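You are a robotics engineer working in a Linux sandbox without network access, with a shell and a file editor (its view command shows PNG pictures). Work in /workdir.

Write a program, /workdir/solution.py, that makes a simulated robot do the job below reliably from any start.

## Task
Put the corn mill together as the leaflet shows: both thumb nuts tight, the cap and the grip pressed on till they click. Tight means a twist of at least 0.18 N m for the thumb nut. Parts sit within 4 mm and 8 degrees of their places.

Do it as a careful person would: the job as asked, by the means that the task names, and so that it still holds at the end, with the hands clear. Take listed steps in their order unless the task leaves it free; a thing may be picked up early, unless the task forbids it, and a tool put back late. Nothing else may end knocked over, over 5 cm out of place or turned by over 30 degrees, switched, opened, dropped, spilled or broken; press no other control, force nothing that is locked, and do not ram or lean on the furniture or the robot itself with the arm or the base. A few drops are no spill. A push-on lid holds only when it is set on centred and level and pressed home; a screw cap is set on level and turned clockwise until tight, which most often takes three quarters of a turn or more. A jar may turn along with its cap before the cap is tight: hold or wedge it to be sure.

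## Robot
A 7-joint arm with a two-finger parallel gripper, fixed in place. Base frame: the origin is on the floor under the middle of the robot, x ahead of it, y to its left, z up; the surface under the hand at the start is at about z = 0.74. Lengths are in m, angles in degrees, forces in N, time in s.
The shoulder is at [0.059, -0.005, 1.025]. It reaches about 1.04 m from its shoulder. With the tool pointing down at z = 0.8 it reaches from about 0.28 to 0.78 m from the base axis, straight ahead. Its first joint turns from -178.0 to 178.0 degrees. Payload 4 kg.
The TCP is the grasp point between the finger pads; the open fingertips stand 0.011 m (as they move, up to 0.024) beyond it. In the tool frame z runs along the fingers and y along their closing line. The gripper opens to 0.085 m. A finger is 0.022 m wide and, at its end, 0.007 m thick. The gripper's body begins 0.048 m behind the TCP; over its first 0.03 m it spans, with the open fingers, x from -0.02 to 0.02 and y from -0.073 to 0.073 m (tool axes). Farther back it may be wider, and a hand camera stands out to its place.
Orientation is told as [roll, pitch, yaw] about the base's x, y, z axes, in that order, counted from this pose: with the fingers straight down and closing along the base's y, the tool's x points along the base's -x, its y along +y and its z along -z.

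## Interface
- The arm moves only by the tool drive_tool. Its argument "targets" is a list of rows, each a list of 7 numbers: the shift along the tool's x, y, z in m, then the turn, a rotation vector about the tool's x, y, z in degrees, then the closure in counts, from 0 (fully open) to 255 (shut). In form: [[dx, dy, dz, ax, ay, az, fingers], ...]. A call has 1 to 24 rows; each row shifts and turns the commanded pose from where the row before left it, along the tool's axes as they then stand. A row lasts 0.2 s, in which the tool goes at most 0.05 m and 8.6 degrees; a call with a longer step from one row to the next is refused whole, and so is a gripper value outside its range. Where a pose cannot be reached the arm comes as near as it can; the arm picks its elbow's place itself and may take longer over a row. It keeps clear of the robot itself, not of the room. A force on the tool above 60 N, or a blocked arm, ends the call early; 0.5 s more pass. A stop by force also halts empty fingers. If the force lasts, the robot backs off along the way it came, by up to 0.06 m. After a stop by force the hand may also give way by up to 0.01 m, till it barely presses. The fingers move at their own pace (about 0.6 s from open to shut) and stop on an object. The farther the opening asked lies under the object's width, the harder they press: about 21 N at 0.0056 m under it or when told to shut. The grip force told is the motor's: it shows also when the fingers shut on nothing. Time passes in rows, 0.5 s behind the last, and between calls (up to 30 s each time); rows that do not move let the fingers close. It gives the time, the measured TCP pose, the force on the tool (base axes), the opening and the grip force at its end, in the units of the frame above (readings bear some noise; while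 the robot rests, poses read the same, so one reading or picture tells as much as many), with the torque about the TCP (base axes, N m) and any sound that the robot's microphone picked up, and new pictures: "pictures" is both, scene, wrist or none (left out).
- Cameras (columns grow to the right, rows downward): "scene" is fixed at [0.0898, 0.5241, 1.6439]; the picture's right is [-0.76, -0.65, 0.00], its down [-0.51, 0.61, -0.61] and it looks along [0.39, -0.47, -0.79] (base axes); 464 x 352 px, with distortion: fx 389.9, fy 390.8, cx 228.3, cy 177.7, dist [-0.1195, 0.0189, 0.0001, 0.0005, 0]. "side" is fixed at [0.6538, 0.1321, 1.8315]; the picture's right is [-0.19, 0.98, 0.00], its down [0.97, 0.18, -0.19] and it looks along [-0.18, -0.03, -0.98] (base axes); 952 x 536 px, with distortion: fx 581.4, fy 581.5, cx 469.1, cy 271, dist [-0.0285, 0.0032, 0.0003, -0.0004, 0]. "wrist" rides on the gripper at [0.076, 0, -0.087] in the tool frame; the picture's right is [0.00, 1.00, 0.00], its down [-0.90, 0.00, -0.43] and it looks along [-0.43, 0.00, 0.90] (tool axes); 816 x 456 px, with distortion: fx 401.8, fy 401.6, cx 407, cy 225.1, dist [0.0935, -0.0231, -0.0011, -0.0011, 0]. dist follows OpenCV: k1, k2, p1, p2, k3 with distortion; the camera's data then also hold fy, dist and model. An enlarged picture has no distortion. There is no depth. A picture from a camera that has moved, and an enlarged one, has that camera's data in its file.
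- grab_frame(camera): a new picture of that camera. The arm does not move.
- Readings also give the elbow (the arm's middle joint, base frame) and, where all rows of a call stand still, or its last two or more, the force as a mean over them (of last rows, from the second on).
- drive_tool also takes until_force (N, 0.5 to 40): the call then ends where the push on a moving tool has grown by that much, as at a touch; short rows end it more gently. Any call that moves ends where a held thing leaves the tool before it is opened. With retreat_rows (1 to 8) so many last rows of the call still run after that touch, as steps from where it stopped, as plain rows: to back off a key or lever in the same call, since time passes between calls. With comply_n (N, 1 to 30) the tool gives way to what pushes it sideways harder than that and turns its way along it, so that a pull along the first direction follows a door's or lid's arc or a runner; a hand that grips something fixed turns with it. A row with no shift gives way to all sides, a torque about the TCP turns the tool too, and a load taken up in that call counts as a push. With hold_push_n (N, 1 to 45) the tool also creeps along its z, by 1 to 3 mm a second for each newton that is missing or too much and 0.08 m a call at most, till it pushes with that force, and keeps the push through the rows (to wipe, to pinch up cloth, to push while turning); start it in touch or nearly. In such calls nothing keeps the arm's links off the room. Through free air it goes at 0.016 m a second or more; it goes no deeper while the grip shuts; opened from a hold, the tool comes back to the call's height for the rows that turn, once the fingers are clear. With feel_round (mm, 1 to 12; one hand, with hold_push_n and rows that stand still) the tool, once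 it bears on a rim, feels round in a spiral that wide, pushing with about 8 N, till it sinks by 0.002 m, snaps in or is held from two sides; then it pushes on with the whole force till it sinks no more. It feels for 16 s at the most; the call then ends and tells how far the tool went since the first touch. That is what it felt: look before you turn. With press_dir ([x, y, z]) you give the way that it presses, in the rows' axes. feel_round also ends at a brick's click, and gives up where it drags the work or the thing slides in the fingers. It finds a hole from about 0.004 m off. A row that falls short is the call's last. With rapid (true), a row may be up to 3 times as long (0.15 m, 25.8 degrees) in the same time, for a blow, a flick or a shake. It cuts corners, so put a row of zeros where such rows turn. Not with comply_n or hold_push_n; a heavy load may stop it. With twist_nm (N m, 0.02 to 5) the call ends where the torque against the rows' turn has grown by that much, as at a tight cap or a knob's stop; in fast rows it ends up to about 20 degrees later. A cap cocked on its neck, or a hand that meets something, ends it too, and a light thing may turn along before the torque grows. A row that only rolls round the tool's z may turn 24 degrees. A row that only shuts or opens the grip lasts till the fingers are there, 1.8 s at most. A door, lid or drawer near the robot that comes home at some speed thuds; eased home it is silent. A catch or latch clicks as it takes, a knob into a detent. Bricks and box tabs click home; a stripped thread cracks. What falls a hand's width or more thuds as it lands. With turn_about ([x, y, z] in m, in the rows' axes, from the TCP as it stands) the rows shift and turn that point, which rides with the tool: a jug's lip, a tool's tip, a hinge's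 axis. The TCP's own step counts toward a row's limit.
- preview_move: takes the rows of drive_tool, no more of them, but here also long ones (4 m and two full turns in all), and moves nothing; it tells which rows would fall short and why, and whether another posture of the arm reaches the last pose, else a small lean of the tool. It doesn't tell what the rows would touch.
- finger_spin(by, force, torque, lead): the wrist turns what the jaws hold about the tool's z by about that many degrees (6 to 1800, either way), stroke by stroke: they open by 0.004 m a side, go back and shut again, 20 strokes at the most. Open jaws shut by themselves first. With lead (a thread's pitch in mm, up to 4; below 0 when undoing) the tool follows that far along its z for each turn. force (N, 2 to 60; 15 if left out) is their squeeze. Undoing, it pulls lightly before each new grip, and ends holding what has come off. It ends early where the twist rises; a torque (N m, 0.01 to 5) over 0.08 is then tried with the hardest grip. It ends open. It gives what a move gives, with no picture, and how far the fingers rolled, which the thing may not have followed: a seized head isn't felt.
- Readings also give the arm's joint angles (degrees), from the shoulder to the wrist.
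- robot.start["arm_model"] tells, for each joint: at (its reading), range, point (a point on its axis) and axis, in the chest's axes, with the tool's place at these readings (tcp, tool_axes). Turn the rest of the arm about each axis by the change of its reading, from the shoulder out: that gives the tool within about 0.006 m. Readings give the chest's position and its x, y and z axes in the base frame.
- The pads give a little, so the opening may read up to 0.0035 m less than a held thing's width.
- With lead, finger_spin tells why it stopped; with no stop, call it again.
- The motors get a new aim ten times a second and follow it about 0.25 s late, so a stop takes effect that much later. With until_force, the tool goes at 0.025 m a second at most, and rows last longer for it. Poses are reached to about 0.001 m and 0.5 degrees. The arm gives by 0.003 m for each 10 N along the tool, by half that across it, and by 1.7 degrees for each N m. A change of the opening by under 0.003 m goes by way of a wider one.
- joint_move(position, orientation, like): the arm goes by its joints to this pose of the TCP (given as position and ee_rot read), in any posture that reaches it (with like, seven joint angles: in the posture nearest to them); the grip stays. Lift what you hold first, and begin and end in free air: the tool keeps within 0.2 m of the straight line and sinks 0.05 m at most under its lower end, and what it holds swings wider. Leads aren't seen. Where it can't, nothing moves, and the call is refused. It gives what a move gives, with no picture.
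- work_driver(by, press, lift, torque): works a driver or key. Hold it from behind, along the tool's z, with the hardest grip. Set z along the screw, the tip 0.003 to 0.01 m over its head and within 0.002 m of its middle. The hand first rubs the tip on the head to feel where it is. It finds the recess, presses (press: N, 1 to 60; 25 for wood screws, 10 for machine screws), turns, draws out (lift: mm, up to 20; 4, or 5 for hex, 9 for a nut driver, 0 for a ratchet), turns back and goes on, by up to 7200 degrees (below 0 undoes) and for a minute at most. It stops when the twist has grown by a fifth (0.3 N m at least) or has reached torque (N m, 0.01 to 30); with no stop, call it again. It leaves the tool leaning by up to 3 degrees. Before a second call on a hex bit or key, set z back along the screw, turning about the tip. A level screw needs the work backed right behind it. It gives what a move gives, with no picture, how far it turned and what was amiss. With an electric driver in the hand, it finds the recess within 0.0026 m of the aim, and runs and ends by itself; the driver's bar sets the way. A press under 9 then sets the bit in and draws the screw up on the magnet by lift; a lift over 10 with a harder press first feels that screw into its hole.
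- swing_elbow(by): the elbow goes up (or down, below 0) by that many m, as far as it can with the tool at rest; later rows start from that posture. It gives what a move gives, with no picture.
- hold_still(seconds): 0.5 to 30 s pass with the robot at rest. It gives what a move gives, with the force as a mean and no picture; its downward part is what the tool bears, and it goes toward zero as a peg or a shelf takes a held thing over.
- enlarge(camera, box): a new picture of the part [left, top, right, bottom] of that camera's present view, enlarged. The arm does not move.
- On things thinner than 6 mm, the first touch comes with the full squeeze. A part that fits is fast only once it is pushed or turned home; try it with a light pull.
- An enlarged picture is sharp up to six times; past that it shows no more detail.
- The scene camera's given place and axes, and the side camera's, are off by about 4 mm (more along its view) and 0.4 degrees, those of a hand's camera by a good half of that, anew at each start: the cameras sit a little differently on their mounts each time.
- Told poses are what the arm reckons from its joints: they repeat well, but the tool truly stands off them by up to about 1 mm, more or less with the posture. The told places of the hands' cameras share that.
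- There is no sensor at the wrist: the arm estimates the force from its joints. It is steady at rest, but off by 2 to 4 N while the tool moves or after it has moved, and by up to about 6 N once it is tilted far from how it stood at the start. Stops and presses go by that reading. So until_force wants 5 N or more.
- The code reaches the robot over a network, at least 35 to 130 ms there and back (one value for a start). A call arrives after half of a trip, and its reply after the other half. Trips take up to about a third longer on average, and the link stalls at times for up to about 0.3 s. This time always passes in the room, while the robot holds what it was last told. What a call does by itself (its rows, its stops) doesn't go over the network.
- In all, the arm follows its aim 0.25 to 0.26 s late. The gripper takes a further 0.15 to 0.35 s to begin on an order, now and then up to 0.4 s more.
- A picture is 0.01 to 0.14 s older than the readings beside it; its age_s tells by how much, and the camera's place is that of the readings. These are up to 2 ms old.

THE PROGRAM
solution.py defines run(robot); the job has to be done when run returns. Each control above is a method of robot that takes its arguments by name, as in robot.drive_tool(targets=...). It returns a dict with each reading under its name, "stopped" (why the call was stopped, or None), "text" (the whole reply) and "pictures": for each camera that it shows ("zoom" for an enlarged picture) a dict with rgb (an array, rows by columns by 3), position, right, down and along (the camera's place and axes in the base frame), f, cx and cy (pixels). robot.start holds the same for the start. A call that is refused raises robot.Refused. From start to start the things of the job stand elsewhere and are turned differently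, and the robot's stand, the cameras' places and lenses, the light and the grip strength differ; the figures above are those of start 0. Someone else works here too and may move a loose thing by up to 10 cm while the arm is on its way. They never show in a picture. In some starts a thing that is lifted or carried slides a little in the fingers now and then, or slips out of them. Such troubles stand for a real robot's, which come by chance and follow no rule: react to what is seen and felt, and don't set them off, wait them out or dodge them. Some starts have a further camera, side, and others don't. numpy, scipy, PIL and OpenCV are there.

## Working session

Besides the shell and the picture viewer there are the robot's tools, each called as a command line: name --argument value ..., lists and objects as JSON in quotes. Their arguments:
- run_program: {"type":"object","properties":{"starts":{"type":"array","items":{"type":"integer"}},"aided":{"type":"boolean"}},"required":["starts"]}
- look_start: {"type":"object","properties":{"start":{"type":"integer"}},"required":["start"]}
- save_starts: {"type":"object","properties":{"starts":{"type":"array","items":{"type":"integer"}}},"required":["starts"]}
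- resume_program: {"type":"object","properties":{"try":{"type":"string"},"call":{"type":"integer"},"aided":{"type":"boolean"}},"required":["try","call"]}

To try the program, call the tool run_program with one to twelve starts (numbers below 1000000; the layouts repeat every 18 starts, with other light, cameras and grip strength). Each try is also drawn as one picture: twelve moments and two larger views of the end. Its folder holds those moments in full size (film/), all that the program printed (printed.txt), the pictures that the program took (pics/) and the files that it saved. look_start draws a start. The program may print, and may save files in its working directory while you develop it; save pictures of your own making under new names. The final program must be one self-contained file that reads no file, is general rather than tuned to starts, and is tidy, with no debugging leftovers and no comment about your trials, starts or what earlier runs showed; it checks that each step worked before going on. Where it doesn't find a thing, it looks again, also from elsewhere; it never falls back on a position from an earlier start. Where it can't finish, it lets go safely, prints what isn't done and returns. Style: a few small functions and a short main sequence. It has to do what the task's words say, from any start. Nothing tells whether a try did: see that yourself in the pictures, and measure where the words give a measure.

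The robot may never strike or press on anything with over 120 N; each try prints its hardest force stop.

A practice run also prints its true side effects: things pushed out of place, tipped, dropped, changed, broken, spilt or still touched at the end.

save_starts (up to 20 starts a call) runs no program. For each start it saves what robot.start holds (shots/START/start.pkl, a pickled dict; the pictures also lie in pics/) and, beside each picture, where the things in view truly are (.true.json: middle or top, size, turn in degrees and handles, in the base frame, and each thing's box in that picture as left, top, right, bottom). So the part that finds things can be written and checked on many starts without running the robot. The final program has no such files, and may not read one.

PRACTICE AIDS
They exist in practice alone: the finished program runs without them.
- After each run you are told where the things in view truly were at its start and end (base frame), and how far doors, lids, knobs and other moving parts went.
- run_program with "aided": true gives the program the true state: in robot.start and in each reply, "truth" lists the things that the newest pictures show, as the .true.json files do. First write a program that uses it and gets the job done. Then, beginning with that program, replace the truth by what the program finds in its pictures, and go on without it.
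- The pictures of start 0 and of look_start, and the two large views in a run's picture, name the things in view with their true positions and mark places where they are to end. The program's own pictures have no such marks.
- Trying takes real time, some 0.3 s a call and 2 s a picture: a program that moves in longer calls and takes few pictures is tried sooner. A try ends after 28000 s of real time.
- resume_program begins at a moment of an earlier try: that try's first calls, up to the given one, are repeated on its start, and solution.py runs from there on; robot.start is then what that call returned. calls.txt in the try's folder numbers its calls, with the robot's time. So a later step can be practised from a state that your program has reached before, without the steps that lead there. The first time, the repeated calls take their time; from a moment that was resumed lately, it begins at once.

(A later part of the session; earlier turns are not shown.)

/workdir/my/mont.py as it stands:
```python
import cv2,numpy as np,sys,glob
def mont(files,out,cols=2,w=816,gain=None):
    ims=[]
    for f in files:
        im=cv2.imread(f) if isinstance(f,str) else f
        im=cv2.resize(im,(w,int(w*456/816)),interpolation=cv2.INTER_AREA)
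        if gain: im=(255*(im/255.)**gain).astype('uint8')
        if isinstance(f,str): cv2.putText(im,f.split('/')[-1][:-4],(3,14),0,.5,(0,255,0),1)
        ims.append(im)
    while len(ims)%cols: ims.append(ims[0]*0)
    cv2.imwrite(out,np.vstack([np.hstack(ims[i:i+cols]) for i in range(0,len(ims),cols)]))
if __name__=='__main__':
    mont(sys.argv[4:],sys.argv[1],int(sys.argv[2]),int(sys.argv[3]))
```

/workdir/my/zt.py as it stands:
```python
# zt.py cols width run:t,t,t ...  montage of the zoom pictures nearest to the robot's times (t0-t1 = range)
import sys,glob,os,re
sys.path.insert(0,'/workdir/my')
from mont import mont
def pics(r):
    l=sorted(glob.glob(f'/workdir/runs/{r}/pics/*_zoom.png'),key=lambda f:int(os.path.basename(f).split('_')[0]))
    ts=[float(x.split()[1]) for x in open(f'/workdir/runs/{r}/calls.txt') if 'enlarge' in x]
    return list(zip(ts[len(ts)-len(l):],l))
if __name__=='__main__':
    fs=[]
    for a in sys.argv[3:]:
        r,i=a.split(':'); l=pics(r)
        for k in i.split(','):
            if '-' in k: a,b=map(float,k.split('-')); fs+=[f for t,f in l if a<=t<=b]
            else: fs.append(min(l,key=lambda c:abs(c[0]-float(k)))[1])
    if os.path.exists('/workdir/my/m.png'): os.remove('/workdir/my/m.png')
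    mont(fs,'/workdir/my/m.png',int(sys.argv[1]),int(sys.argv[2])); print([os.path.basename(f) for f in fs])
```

View /workdir/my/m.png

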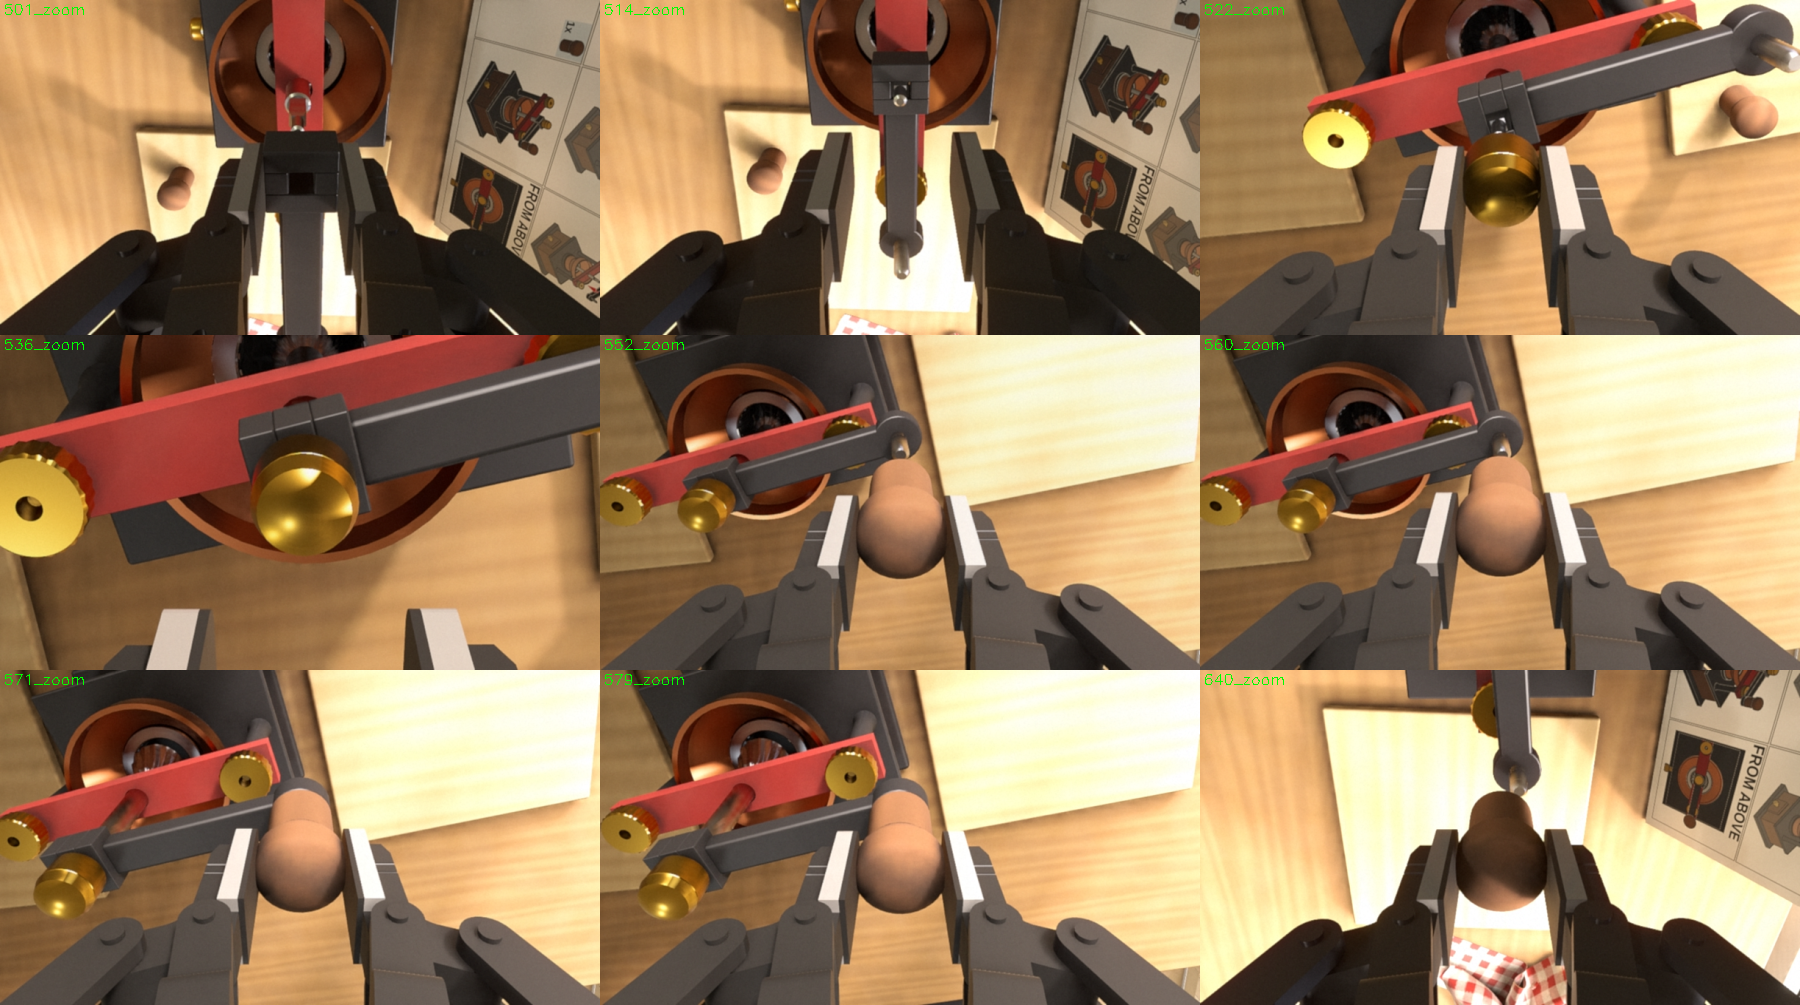

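```bash
cd /workdir && python3 my/zt.py 3 600 014_start37:1072,1093,1108,1121,1156,1166 014_start48:225-240,1106,1110; sed -n '24,44p' runs/014_start48/printed.txt
```

```text
['511_zoom.png', '526_zoom.png', '537_zoom.png', '547_zoom.png', '570_zoom.png', '580_zoom.png', '583_zoom.png', '587_zoom.png']
[204]  base 0.70 [0.7 0.3 0. ]
[215]  down [-0.4 -1.   0.4]
[218]  confirm 0.57 [0.9 0.9 0.1] 0.1
[225] pick hopper cost 1.2 lean -24 seen 0.93/0.89 [-0.2  0.2 -0.3]
[233] TROUBLE the fingers did not shut on the hopper as they should 5.8
[250] forgetting grip 0.00
[263] inspect hopper: hopper 0.87 at [0.655 0.343 0.752] tilt 0
[269] pick hopper cost 1.2 lean -24 seen 0.91/0.87 [ 0.   0.1 -0.2]
[279] TROUBLE the fingers did not shut on the hopper as they should 5.8
[309] inspect hopper: hopper 0.88 at [0.658 0.339 0.752] tilt 0
[316] pick hopper cost 1.2 lean -24 seen 0.93/0.88 [ 0.   0.3 -0.2]
[323] TROUBLE the fingers did not shut on the hopper as they should 5.8
[353] inspect hopper: hopper 0.89 at [0.66  0.336 0.752] tilt 0
[359] pick hopper cost 1.2 lean -24 seen 0.91/0.89 [-0.   0.2 -0.2]
[380]  hold 0.84 0.84 [ 3.1  0.3 -1.3] [ 0.2  0.1 -0.2]
[380]  base 0.62 [-0.8  0.5 -0.1]
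[400]  down [ 0.6 -0.5  1. ]
[404]  confirm 0.88 [1.  0.  0.4] 0.3
[408] pick bar cost 0.7 lean 0 seen 0.92/0.89 [-0.3  0.3  0.4]
[423]  hold 0.90 0.90 [-1.1 -0.  -0.6] [ 0.   0.2 -0. ]
[423]  base 0.78 [1.1 0.7 0.1]
```

View /workdir/my/m.png

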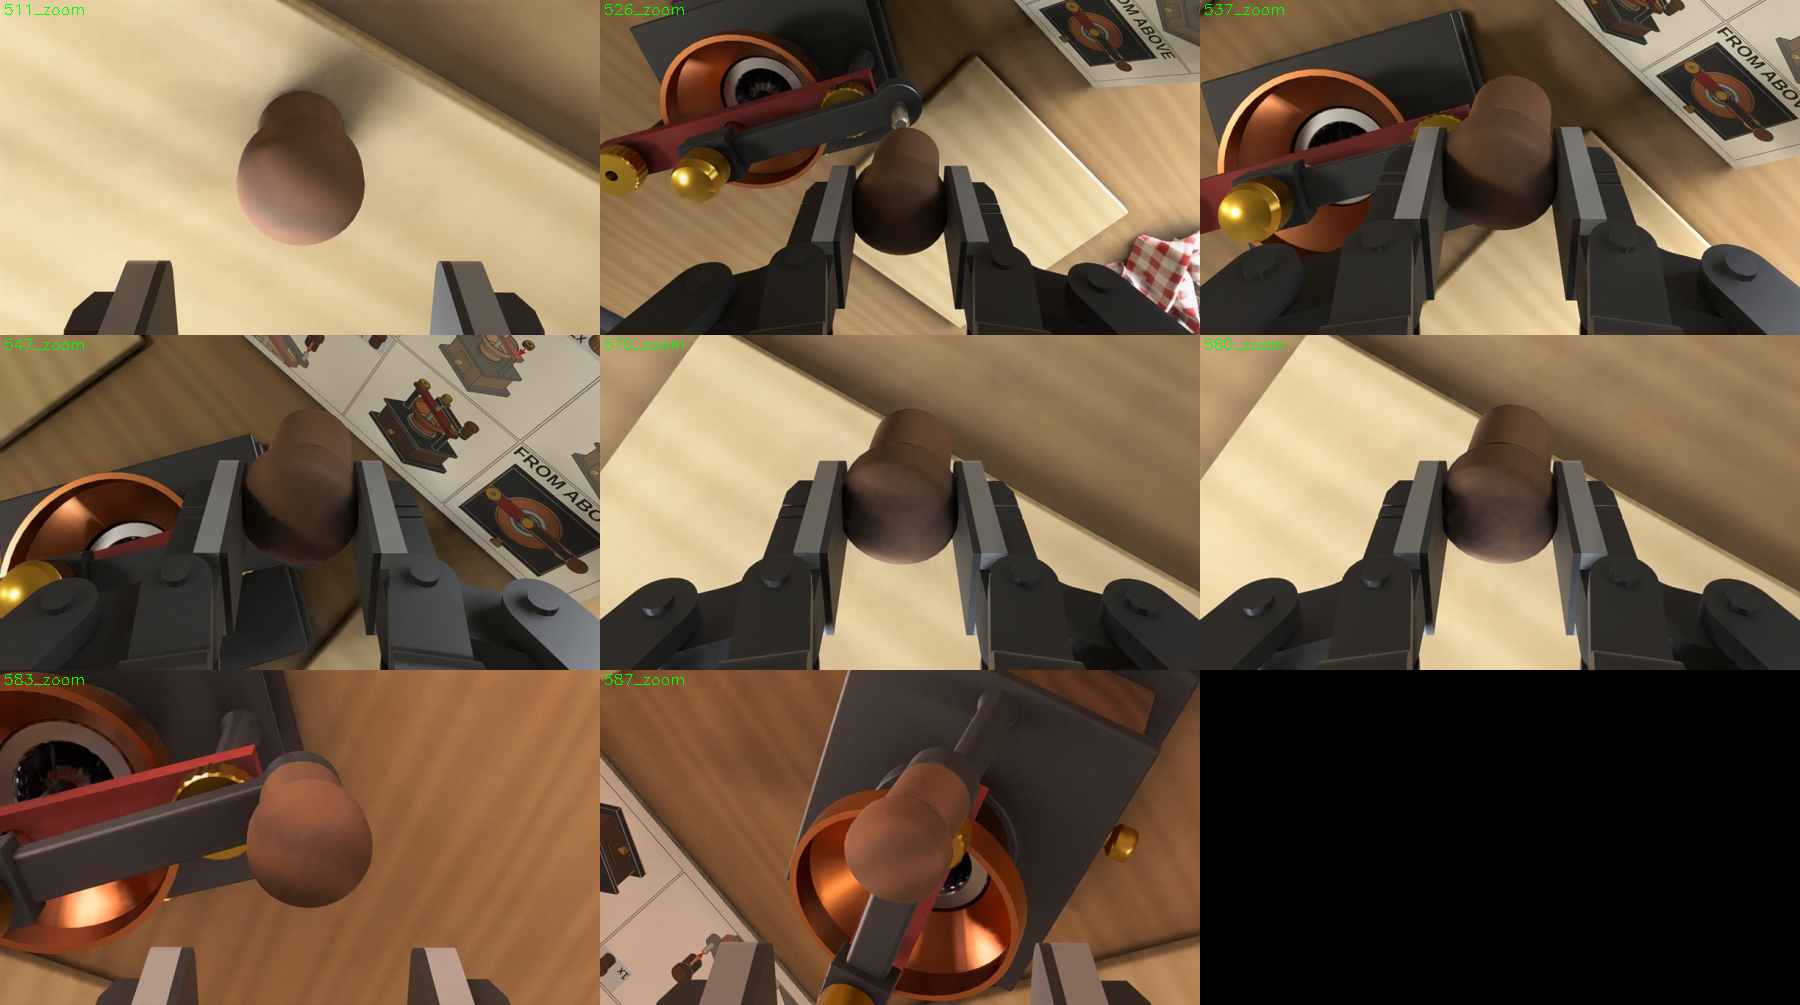

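```bash
cd /workdir
cat my/d7.py my/d8.py my/d9.py my/plot.py my/d3.py my/data.py my/dev.py
```

```text
import sys; a=sys.argv[1:]; sys.argv=sys.argv[:1]
exec(open('/workdir/my/dry.py').read()); exec(open('/workdir/my/plot.py').read())
ims=[]
for s in map(int,a):
    im=plot(exact(s)); cv2.putText(im,str(s%18),(5,25),0,.9,(0,0,0)); ims.append(im)
grid(ims,3)
import sys; a=sys.argv[1:]; sys.argv=sys.argv[:1]
exec(open('/workdir/my/dry.py').read()); exec(open('/workdir/my/plot.py').read())
import collections
for x in a:
    s,i=map(int,x.split(':')); b=exact(s); p=b.parts[i]
    print(s%18,p.name,p.middle.round(3),'r %.3f'%np.linalg.norm((p.middle-b.arm.shoulder)[:2]),'tilt %.0f'%tilt_of(p.T),'yaw %.0f'%(heading(p.T[:3,0])-heading(p.middle-b.arm.shoulder)))
    ways=lambda T:[-s*T[:3,2] for s in (.012,.03,.06)]+[.02*Z]
    goals=free_places(b,p,drawer_way(b,b.mill.T)); print('  spots',[g[:3,3].round(2).tolist() for g in goals[::12]])
    st=collections.defaultdict(lambda:[0,0,0,0,99,99])
    for g in p.grasps:
        e=st[g.lean]; e[0]+=1
        if min(b.pose_cost(T@g.T) for T in p.alike(p.T))<np.inf:
            e[1]+=1; c,start,sp=b.best(p,g,p.alike(p.T),ways,[(7,0),(3.5,.6)],np.inf)
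            if start is not None:
                e[2]+=1; e[4]=round(min(e[4],c+g.cost),1); c2,goal,_=b.best_place(p,g,goals,0*Z)
                if goal is not None: e[3]+=1; e[5]=round(min(e[5],c+c2+g.cost),1)
    print('  ',{k:v for k,v in st.items() if v[1]})
import sys; a=sys.argv[1:]; sys.argv=sys.argv[:1]
exec(open('/workdir/my/dry.py').read()); exec(open('/workdir/my/plot.py').read())
ims=[]
for x in a:
    s,i=map(int,x.split(':')); b=exact(s); p=b.parts[i]; print(s%18,p.name,'axis',p.T[:3,2].round(2),'az %.0f'%heading(p.middle-b.arm.shoulder)); best=None
    for lean in sorted({g.lean for g in p.grasps}):
        c=[]
        for g in p.grasps:
            if g.lean!=lean: continue
            for T in p.alike(p.T):
                T=T@g.T
                if between(T[:3,2],-Z)<62:
                    st=b.arm.strain(T); low=apply(T,hand(round(g.width+7)).hull)[:,2].min()-TABLE
                    gap=b.gap(hand(round(g.width+7)),T,.01,[p],False) if st<1.3 and low>0 else -1
                    c.append((min(low,gap,(1-st)*.01),st,low,gap,T,g))
        if c:
            m,st,low,gap,T,g=max(c,key=lambda c:c[0]); print(f'   lean {lean} strain {st:.2f} low {low*1e3:.1f} gap {gap*1e3:.1f} tilt {between(T[:3,2],-Z):.0f} q',b.arm.joints(T)[0].round(), 'cost %.1f'%g.cost)
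            if best is None or m>best[0]: best=(m,T,g)
    im=plot(b,[(hand(round(best[2].width+7)),best[1])],size=(950,600),scale=700); ims.append(im)
grid(ims,2)
def plot(b,extra=(),size=(640,520),scale=620):
    im=np.full((size[1],size[0],3),255,np.uint8)
    P=lambda p:np.int32(np.c_[size[0]/2-(p[:,1]+.08)*scale,size[1]-(p[:,0]-.12)*scale])
    for r in (.5,.72): cv2.circle(im,tuple(P(np.array([[.06,0]]))[0].tolist()),int(r*scale),(200,200,200))
    for t in b.boards+[t for t in b.standing() if t not in b.boards]:
        for so in t.shape.solids:
            cv2.polylines(im,[cv2.convexHull(P(apply(t.T,solid_hull(so))))],True,(0,0,0) if t in b.parts else (160,120,0))
        if t in b.parts: cv2.putText(im,t.name[:4]+(f' {tilt_of(t.T):.0f}' if tilt_of(t.T)>3 else ''),tuple((P(t.middle[None])[0]+[8,-8]).tolist()),0,.4,(0,0,255))
    for sh,T in [*extra,(DRAWER_WAY,b.mill.T)]:
        for so in sh.solids: cv2.polylines(im,[cv2.convexHull(P(apply(T,solid_hull(so))))],True,(0,180,0))
    return im
exec(open('/workdir/my/data.py').read())
def coarse(s):
    b,views=load(s); f=f'/workdir/my/cache_{s}.pkl'
    P={p.name:p for p in b.parts}; nuts=[p for p in b.parts if p.name=='nut']
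    order=[b.leaflet,b.mill,*b.boards,*[P[n] for n in 'hopper bar drawer crank ring grip'.split()],*nuts,P['cap'],P['spindle']]
    if os.path.exists(f):
        Ts,b.mount.T=pickle.load(open(f,'rb'))
        for p,T in zip(order,Ts): p.T=T
        return b,views
    sv=Survey(views['survey'])
    for p in order:
        c=candidates(b,sv,p)
        tr=[np.array(t['centre']) for t in b.truth if NAMES.get(t['name'])==p.name]
        err=lambda T: min([np.linalg.norm((apply(T,p.shape.middle)-t)[:2]) for t in tr],default=0)
        if p in b.parts: c=[x for x in c if err(x[1])<.02]
        if c:
            p.T=c[0][1]
            if p not in b.boards: sv.cover([(p.shape,p.T)])
        if p is b.mill:
            sv.cover([sv.cloth()]); p.T,sc=fit(BODY,p.T,views['mill']+showing(views['survey'],p,p.T),FLAT,learn=True,others=b.others(p))
    pickle.dump(([p.T for p in order],b.mount.T),open(f,'wb'))
    return b,views
if __name__=='__main__':
  for s in map(int,sys.argv[1:]):
    b,views=coarse(s); t0=time.process_time(); out=f'{s}'
    for p in b.parts:
        if p.T is None: out+=f' {p.name} none'; continue
        t=min([t for t in b.truth if NAMES.get(t['name'])==p.name],key=lambda t:np.linalg.norm(p.middle-t['centre']))
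        vs=[v for v in views.get(p.name,[]) if v.shows(p.middle[None])[0]]
        if not vs: out+=f' {p.name} noview'; continue
        sc,T=best_fit(b,p,guesses(b,p,p.T),vs)
        e=(apply(T,p.shape.middle)-t['centre'])/MM; dt=tilt_of(T)-t['tilt']
        out+=f" {p.name} {sc:.2f}"+(f"(T{t['tilt']})" if t['tilt'] else '')+(f" !e{e.round(1)}" if np.linalg.norm(e)>2.5 else '')+(f" !t{tilt_of(T):.0f}" if abs(dt)>2.5 else '')
        if p.name in('nut','cap'):
            q=[x for x in b.parts if x.name==('cap' if p.name=='nut' else 'nut')][0]; keep=p.T; p.T=None
            out+='/%.2f'%best_fit(b,q,guesses(b,q,shifted(keep,0)),vs)[0]
        p.T=T
    print(out,f'{time.process_time()-t0:.1f}s',flush=True)
exec(open('/workdir/my/dev.py').read()); exec(open('/workdir/my/params.py').read()); exec(open('/workdir/my/seed.py').read())
from truth import truth
class FakeRobot:
    def __init__(s,n): s.start=pickle.load(open(f'/workdir/shots/{n%18}/start.pkl','rb'))
def rundir(s): return glob.glob(f'/workdir/runs/01[01]_start{s}')[0]
def mkview(f,mount,w=85):
    v=View(loadpic(f),mount); v.tool=v.told@inverse(CAMERA); v.covers=[(hand(w),v.tool)]; return v
def load(s):
    d=json.load(open(rundir(s)+'/data.json')); fs=sorted(glob.glob(rundir(s)+'/pics/*_zoom.png'))
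    b=Bench(FakeRobot(s)); views={}
    for n,f in zip(d['names'],fs): views.setdefault(n,[]).append(mkview(f,b.mount))
    tr={(t['name'],tuple(t['centre'])):t for t in d['truth']+truth(s%18)}
    b.truth=list(tr.values())
    v=views['survey'][0]; c=v.covers; v.covers=[]; b.padscore=fit(pads(85.2),v.tool,[v],spread(.01,.01),(4,3,2,1,.5,.4),learn=True)[1]; v.covers=c
    return b,views
NAMES={'mill body':'mill','meal drawer':'drawer','burr ring':'ring','burr spindle':'spindle','copper hopper':'hopper','bridge bar':'bar','mill crank':'crank','thumb nut':'nut','spindle cap':'cap','crank grip':'grip','crank board':'board','hopper board':'board','mill leaflet':'leaflet'}
import sys,glob,json,os,time,pickle
for f in sorted(glob.glob('/workdir/src/[0-8]*.py')):
    exec(compile(open(f).read(),f,'exec'))
sys.path.insert(0,'/workdir/my')
from mont import mont
def loadpic(path):
    path=path.replace('.png','').replace('.json','')
    d=json.load(open(path+'.json')); d['rgb']=cv2.imread(path+'.png')[:,:,::-1].copy()
    return d
```

```bash
cd /workdir && rm -f my/m.png; python3 my/d7.py 21 33 27 34 26 31
```

```text
(no output)
```

View /workdir/my/m.png

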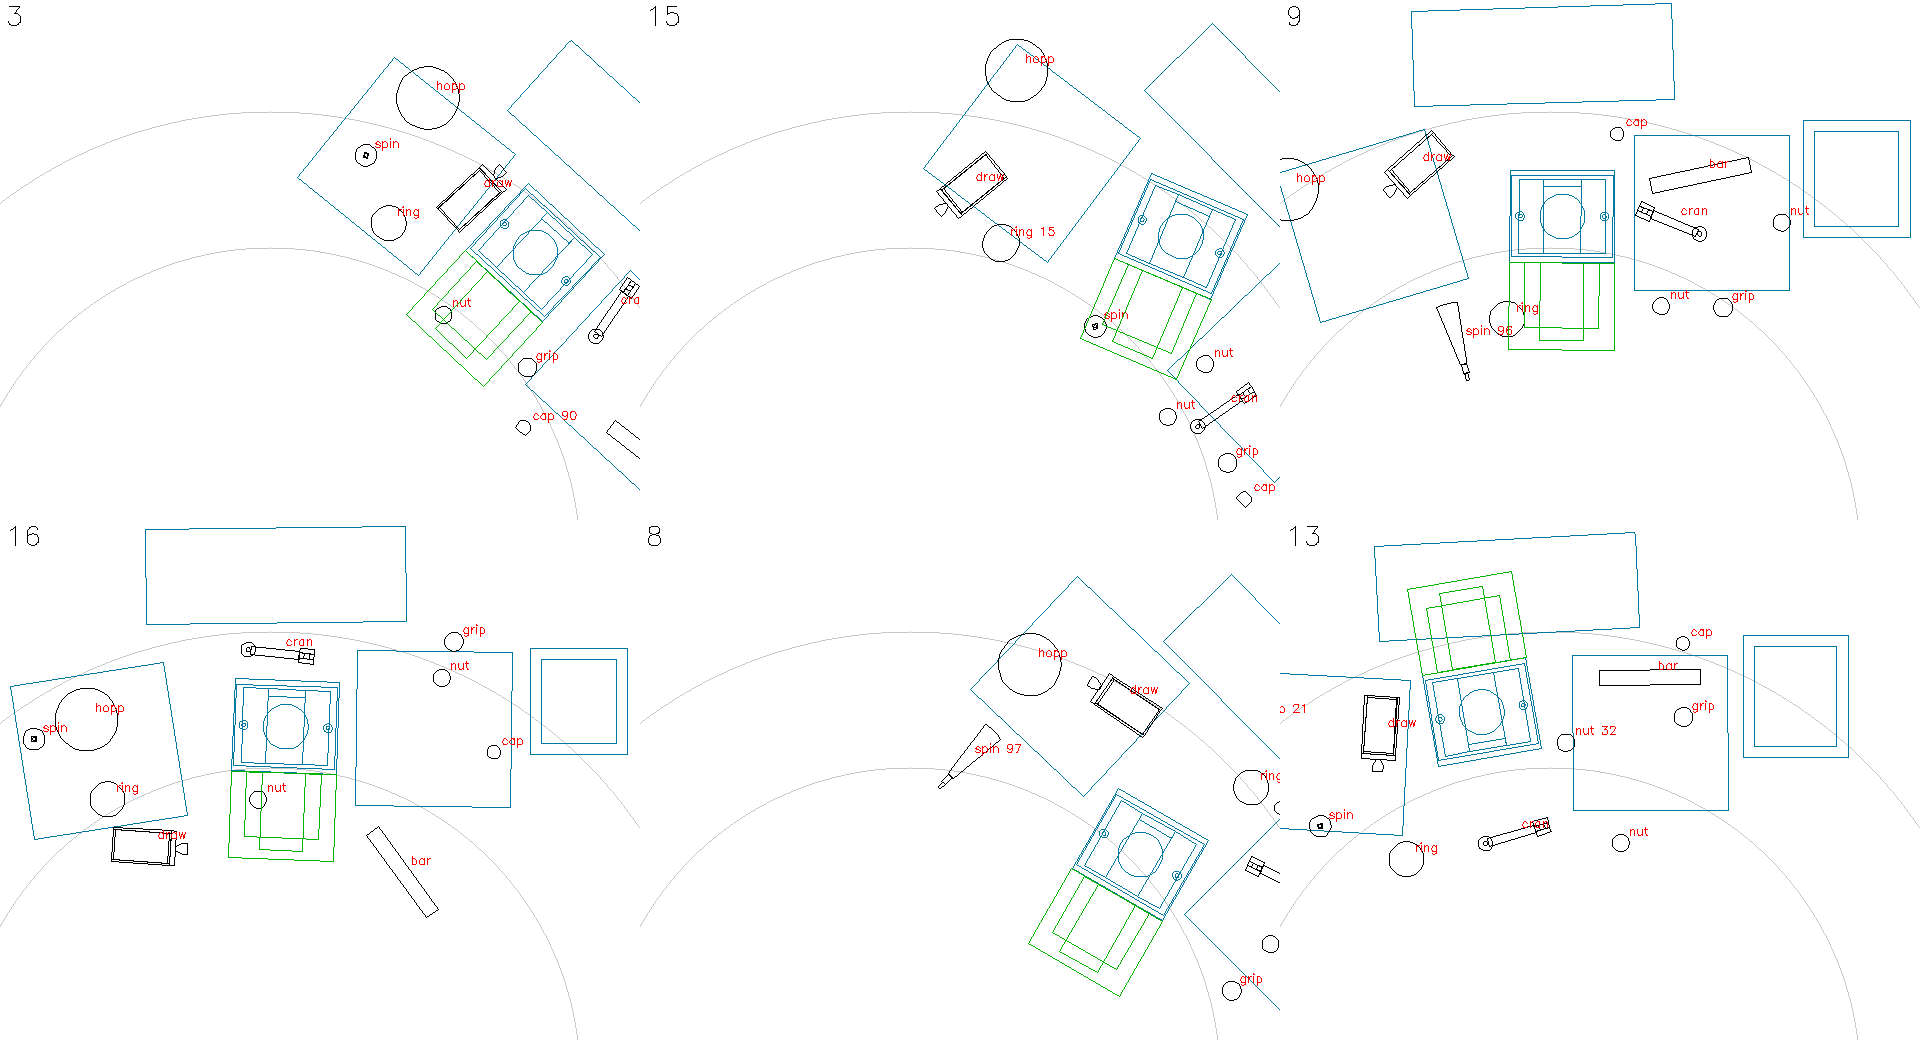

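```bash
cd /workdir && sed -i 's/size\[0\]\/2-(p\[:,1\]+.08)\*scale/size[0]\/2-(p[:,1]-b.mill.T[1,3])*scale/; s/size\[1\]-(p\[:,0\]-.12)\*scale/size[1]\/2-(p[:,0]-b.mill.T[0,3]+.04)*scale/; s/size=(640,520),scale=620/size=(640,600),scale=600/' my/plot.py && rm -f my/m.png; python3 my/d7.py 21 33 26; python3 my/d8.py 33:4 26:4 21:0 21:5 21:6 33:3 21:3
```

```text
15 bar [ 0.405 -0.739  0.754] r 0.816 tilt 8 yaw 65
  spots []
   {}
8 bar [ 0.36  -0.765  0.756] r 0.822 tilt 8 yaw 215
  spots [[0.47, -0.16, 0.74]]
   {24: [150, 28, 0, 0, 99, 99], -24: [150, 28, 0, 0, 99, 99], 35: [150, 120, 16, 5, np.float64(3.3), np.float64(4.5)], -35: [150, 120, 16, 5, np.float64(3.3), np.float64(4.5)], 45: [250, 250, 19, 2, np.float64(3.9), np.float64(6.6)], -45: [250, 250, 19, 2, np.float64(3.9), np.float64(6.6)], 60: [250, 250, 0, 0, 99, 99], -60: [250, 250, 0, 0, 99, 99]}
3 drawer [ 0.646 -0.331  0.772] r 0.673 tilt 0 yaw 72
  spots []
   {0: [30, 15, 1, 0, np.float64(3.0), 99], 12: [92, 92, 0, 0, 99, 99], 24: [96, 96, 0, 0, 99, 99], 35: [96, 2, 0, 0, 99, 99]}
3 nut [ 0.286 -0.686  0.76 ] r 0.722 tilt 0 yaw 72
  spots [[0.21, -0.48, 0.74], [0.5, -0.2, 0.74], [0.33, -0.49, 0.75], [0.31, -0.36, 0.74]]
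   {0: [4, 4, 0, 0, 99, 99], 12: [12, 12, 0, 0, 99, 99], -12: [12, 12, 0, 0, 99, 99], 24: [12, 12, 0, 0, 99, 99], -24: [12, 12, 0, 0, 99, 99], 35: [12, 12, 0, 0, 99, 99], -35: [12, 12, 0, 0, 99, 99], 45: [16, 16, 0, 0, 99, 99], -45: [16, 16, 0, 0, 99, 99], 60: [16, 16, 0, 0, 99, 99], -60: [16, 16, 0, 0, 99, 99]}
3 nut [ 0.451 -0.279  0.748] r 0.480 tilt 0 yaw 35
  spots [[0.5, -0.2, 0.74], [0.21, -0.48, 0.74], [0.62, -0.07, 0.74], [0.54, -0.14, 0.74]]
   {0: [4, 4, 4, 4, np.float64(0.1), np.float64(0.1)], 12: [12, 12, 11, 11, np.float64(0.6), np.float64(0.6)], -12: [12, 12, 11, 11, np.float64(0.6), np.float64(0.6)], 24: [12, 12, 9, 9, np.float64(1.6), np.float64(1.8)], -24: [12, 12, 9, 9, np.float64(1.6), np.float64(1.8)], 35: [12, 12, 6, 6, np.float64(2.8), np.float64(3.3)], -35: [12, 12, 6, 6, np.float64(2.8), np.float64(3.3)], 45: [16, 16, 6, 6, np.float64(4.3), np.float64(5.1)], -45: [16, 16, 6, 6, np.float64(4.0), np.float64(4.8)], 60: [16, 16, 4, 4, np.float64(7.0), np.float64(8.6)], -60: [16, 16, 0, 0, 99, 99]}
15 hopper [ 0.845 -0.172  0.778] r 0.804 tilt 0 yaw 13
  spots [[0.46, -0.19, 0.74]]
   {12: [30, 18, 10, 10, np.float64(1.5), np.float64(1.6)], -12: [30, 16, 8, 8, np.float64(1.5), np.float64(1.6)], 24: [30, 30, 30, 30, np.float64(1.0), np.float64(1.2)], -24: [30, 30, 30, 30, np.float64(1.0), np.float64(1.2)], 35: [30, 30, 30, 30, np.float64(2.0), np.float64(2.5)], -35: [30, 30, 30, 30, np.float64(2.0), np.float64(2.5)], 45: [40, 40, 40, 40, np.float64(3.2), np.float64(4.0)], -45: [40, 40, 40, 40, np.float64(3.2), np.float64(4.0)], 60: [40, 40, 34, 34, np.float64(5.6), np.float64(7.4)], -60: [40, 40, 40, 34, np.float64(5.7), np.float64(7.4)]}
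3 hopper [ 0.801 -0.254  0.778] r 0.783 tilt 0 yaw 17
  spots []
   {12: [30, 30, 30, 0, np.float64(0.5), 99], -12: [30, 30, 30, 0, np.float64(0.5), 99], 24: [30, 30, 30, 0, np.float64(1.0), 99], -24: [30, 30, 30, 0, np.float64(1.0), 99], 35: [30, 30, 30, 0, np.float64(2.0), 99], -35: [30, 30, 30, 0, np.float64(2.0), 99], 45: [40, 40, 40, 0, np.float64(3.2), 99], -45: [40, 40, 40, 0, np.float64(3.2), 99], 60: [40, 40, 0, 0, 99, 99], -60: [40, 40, 40, 0, np.float64(5.9), 99]}
```

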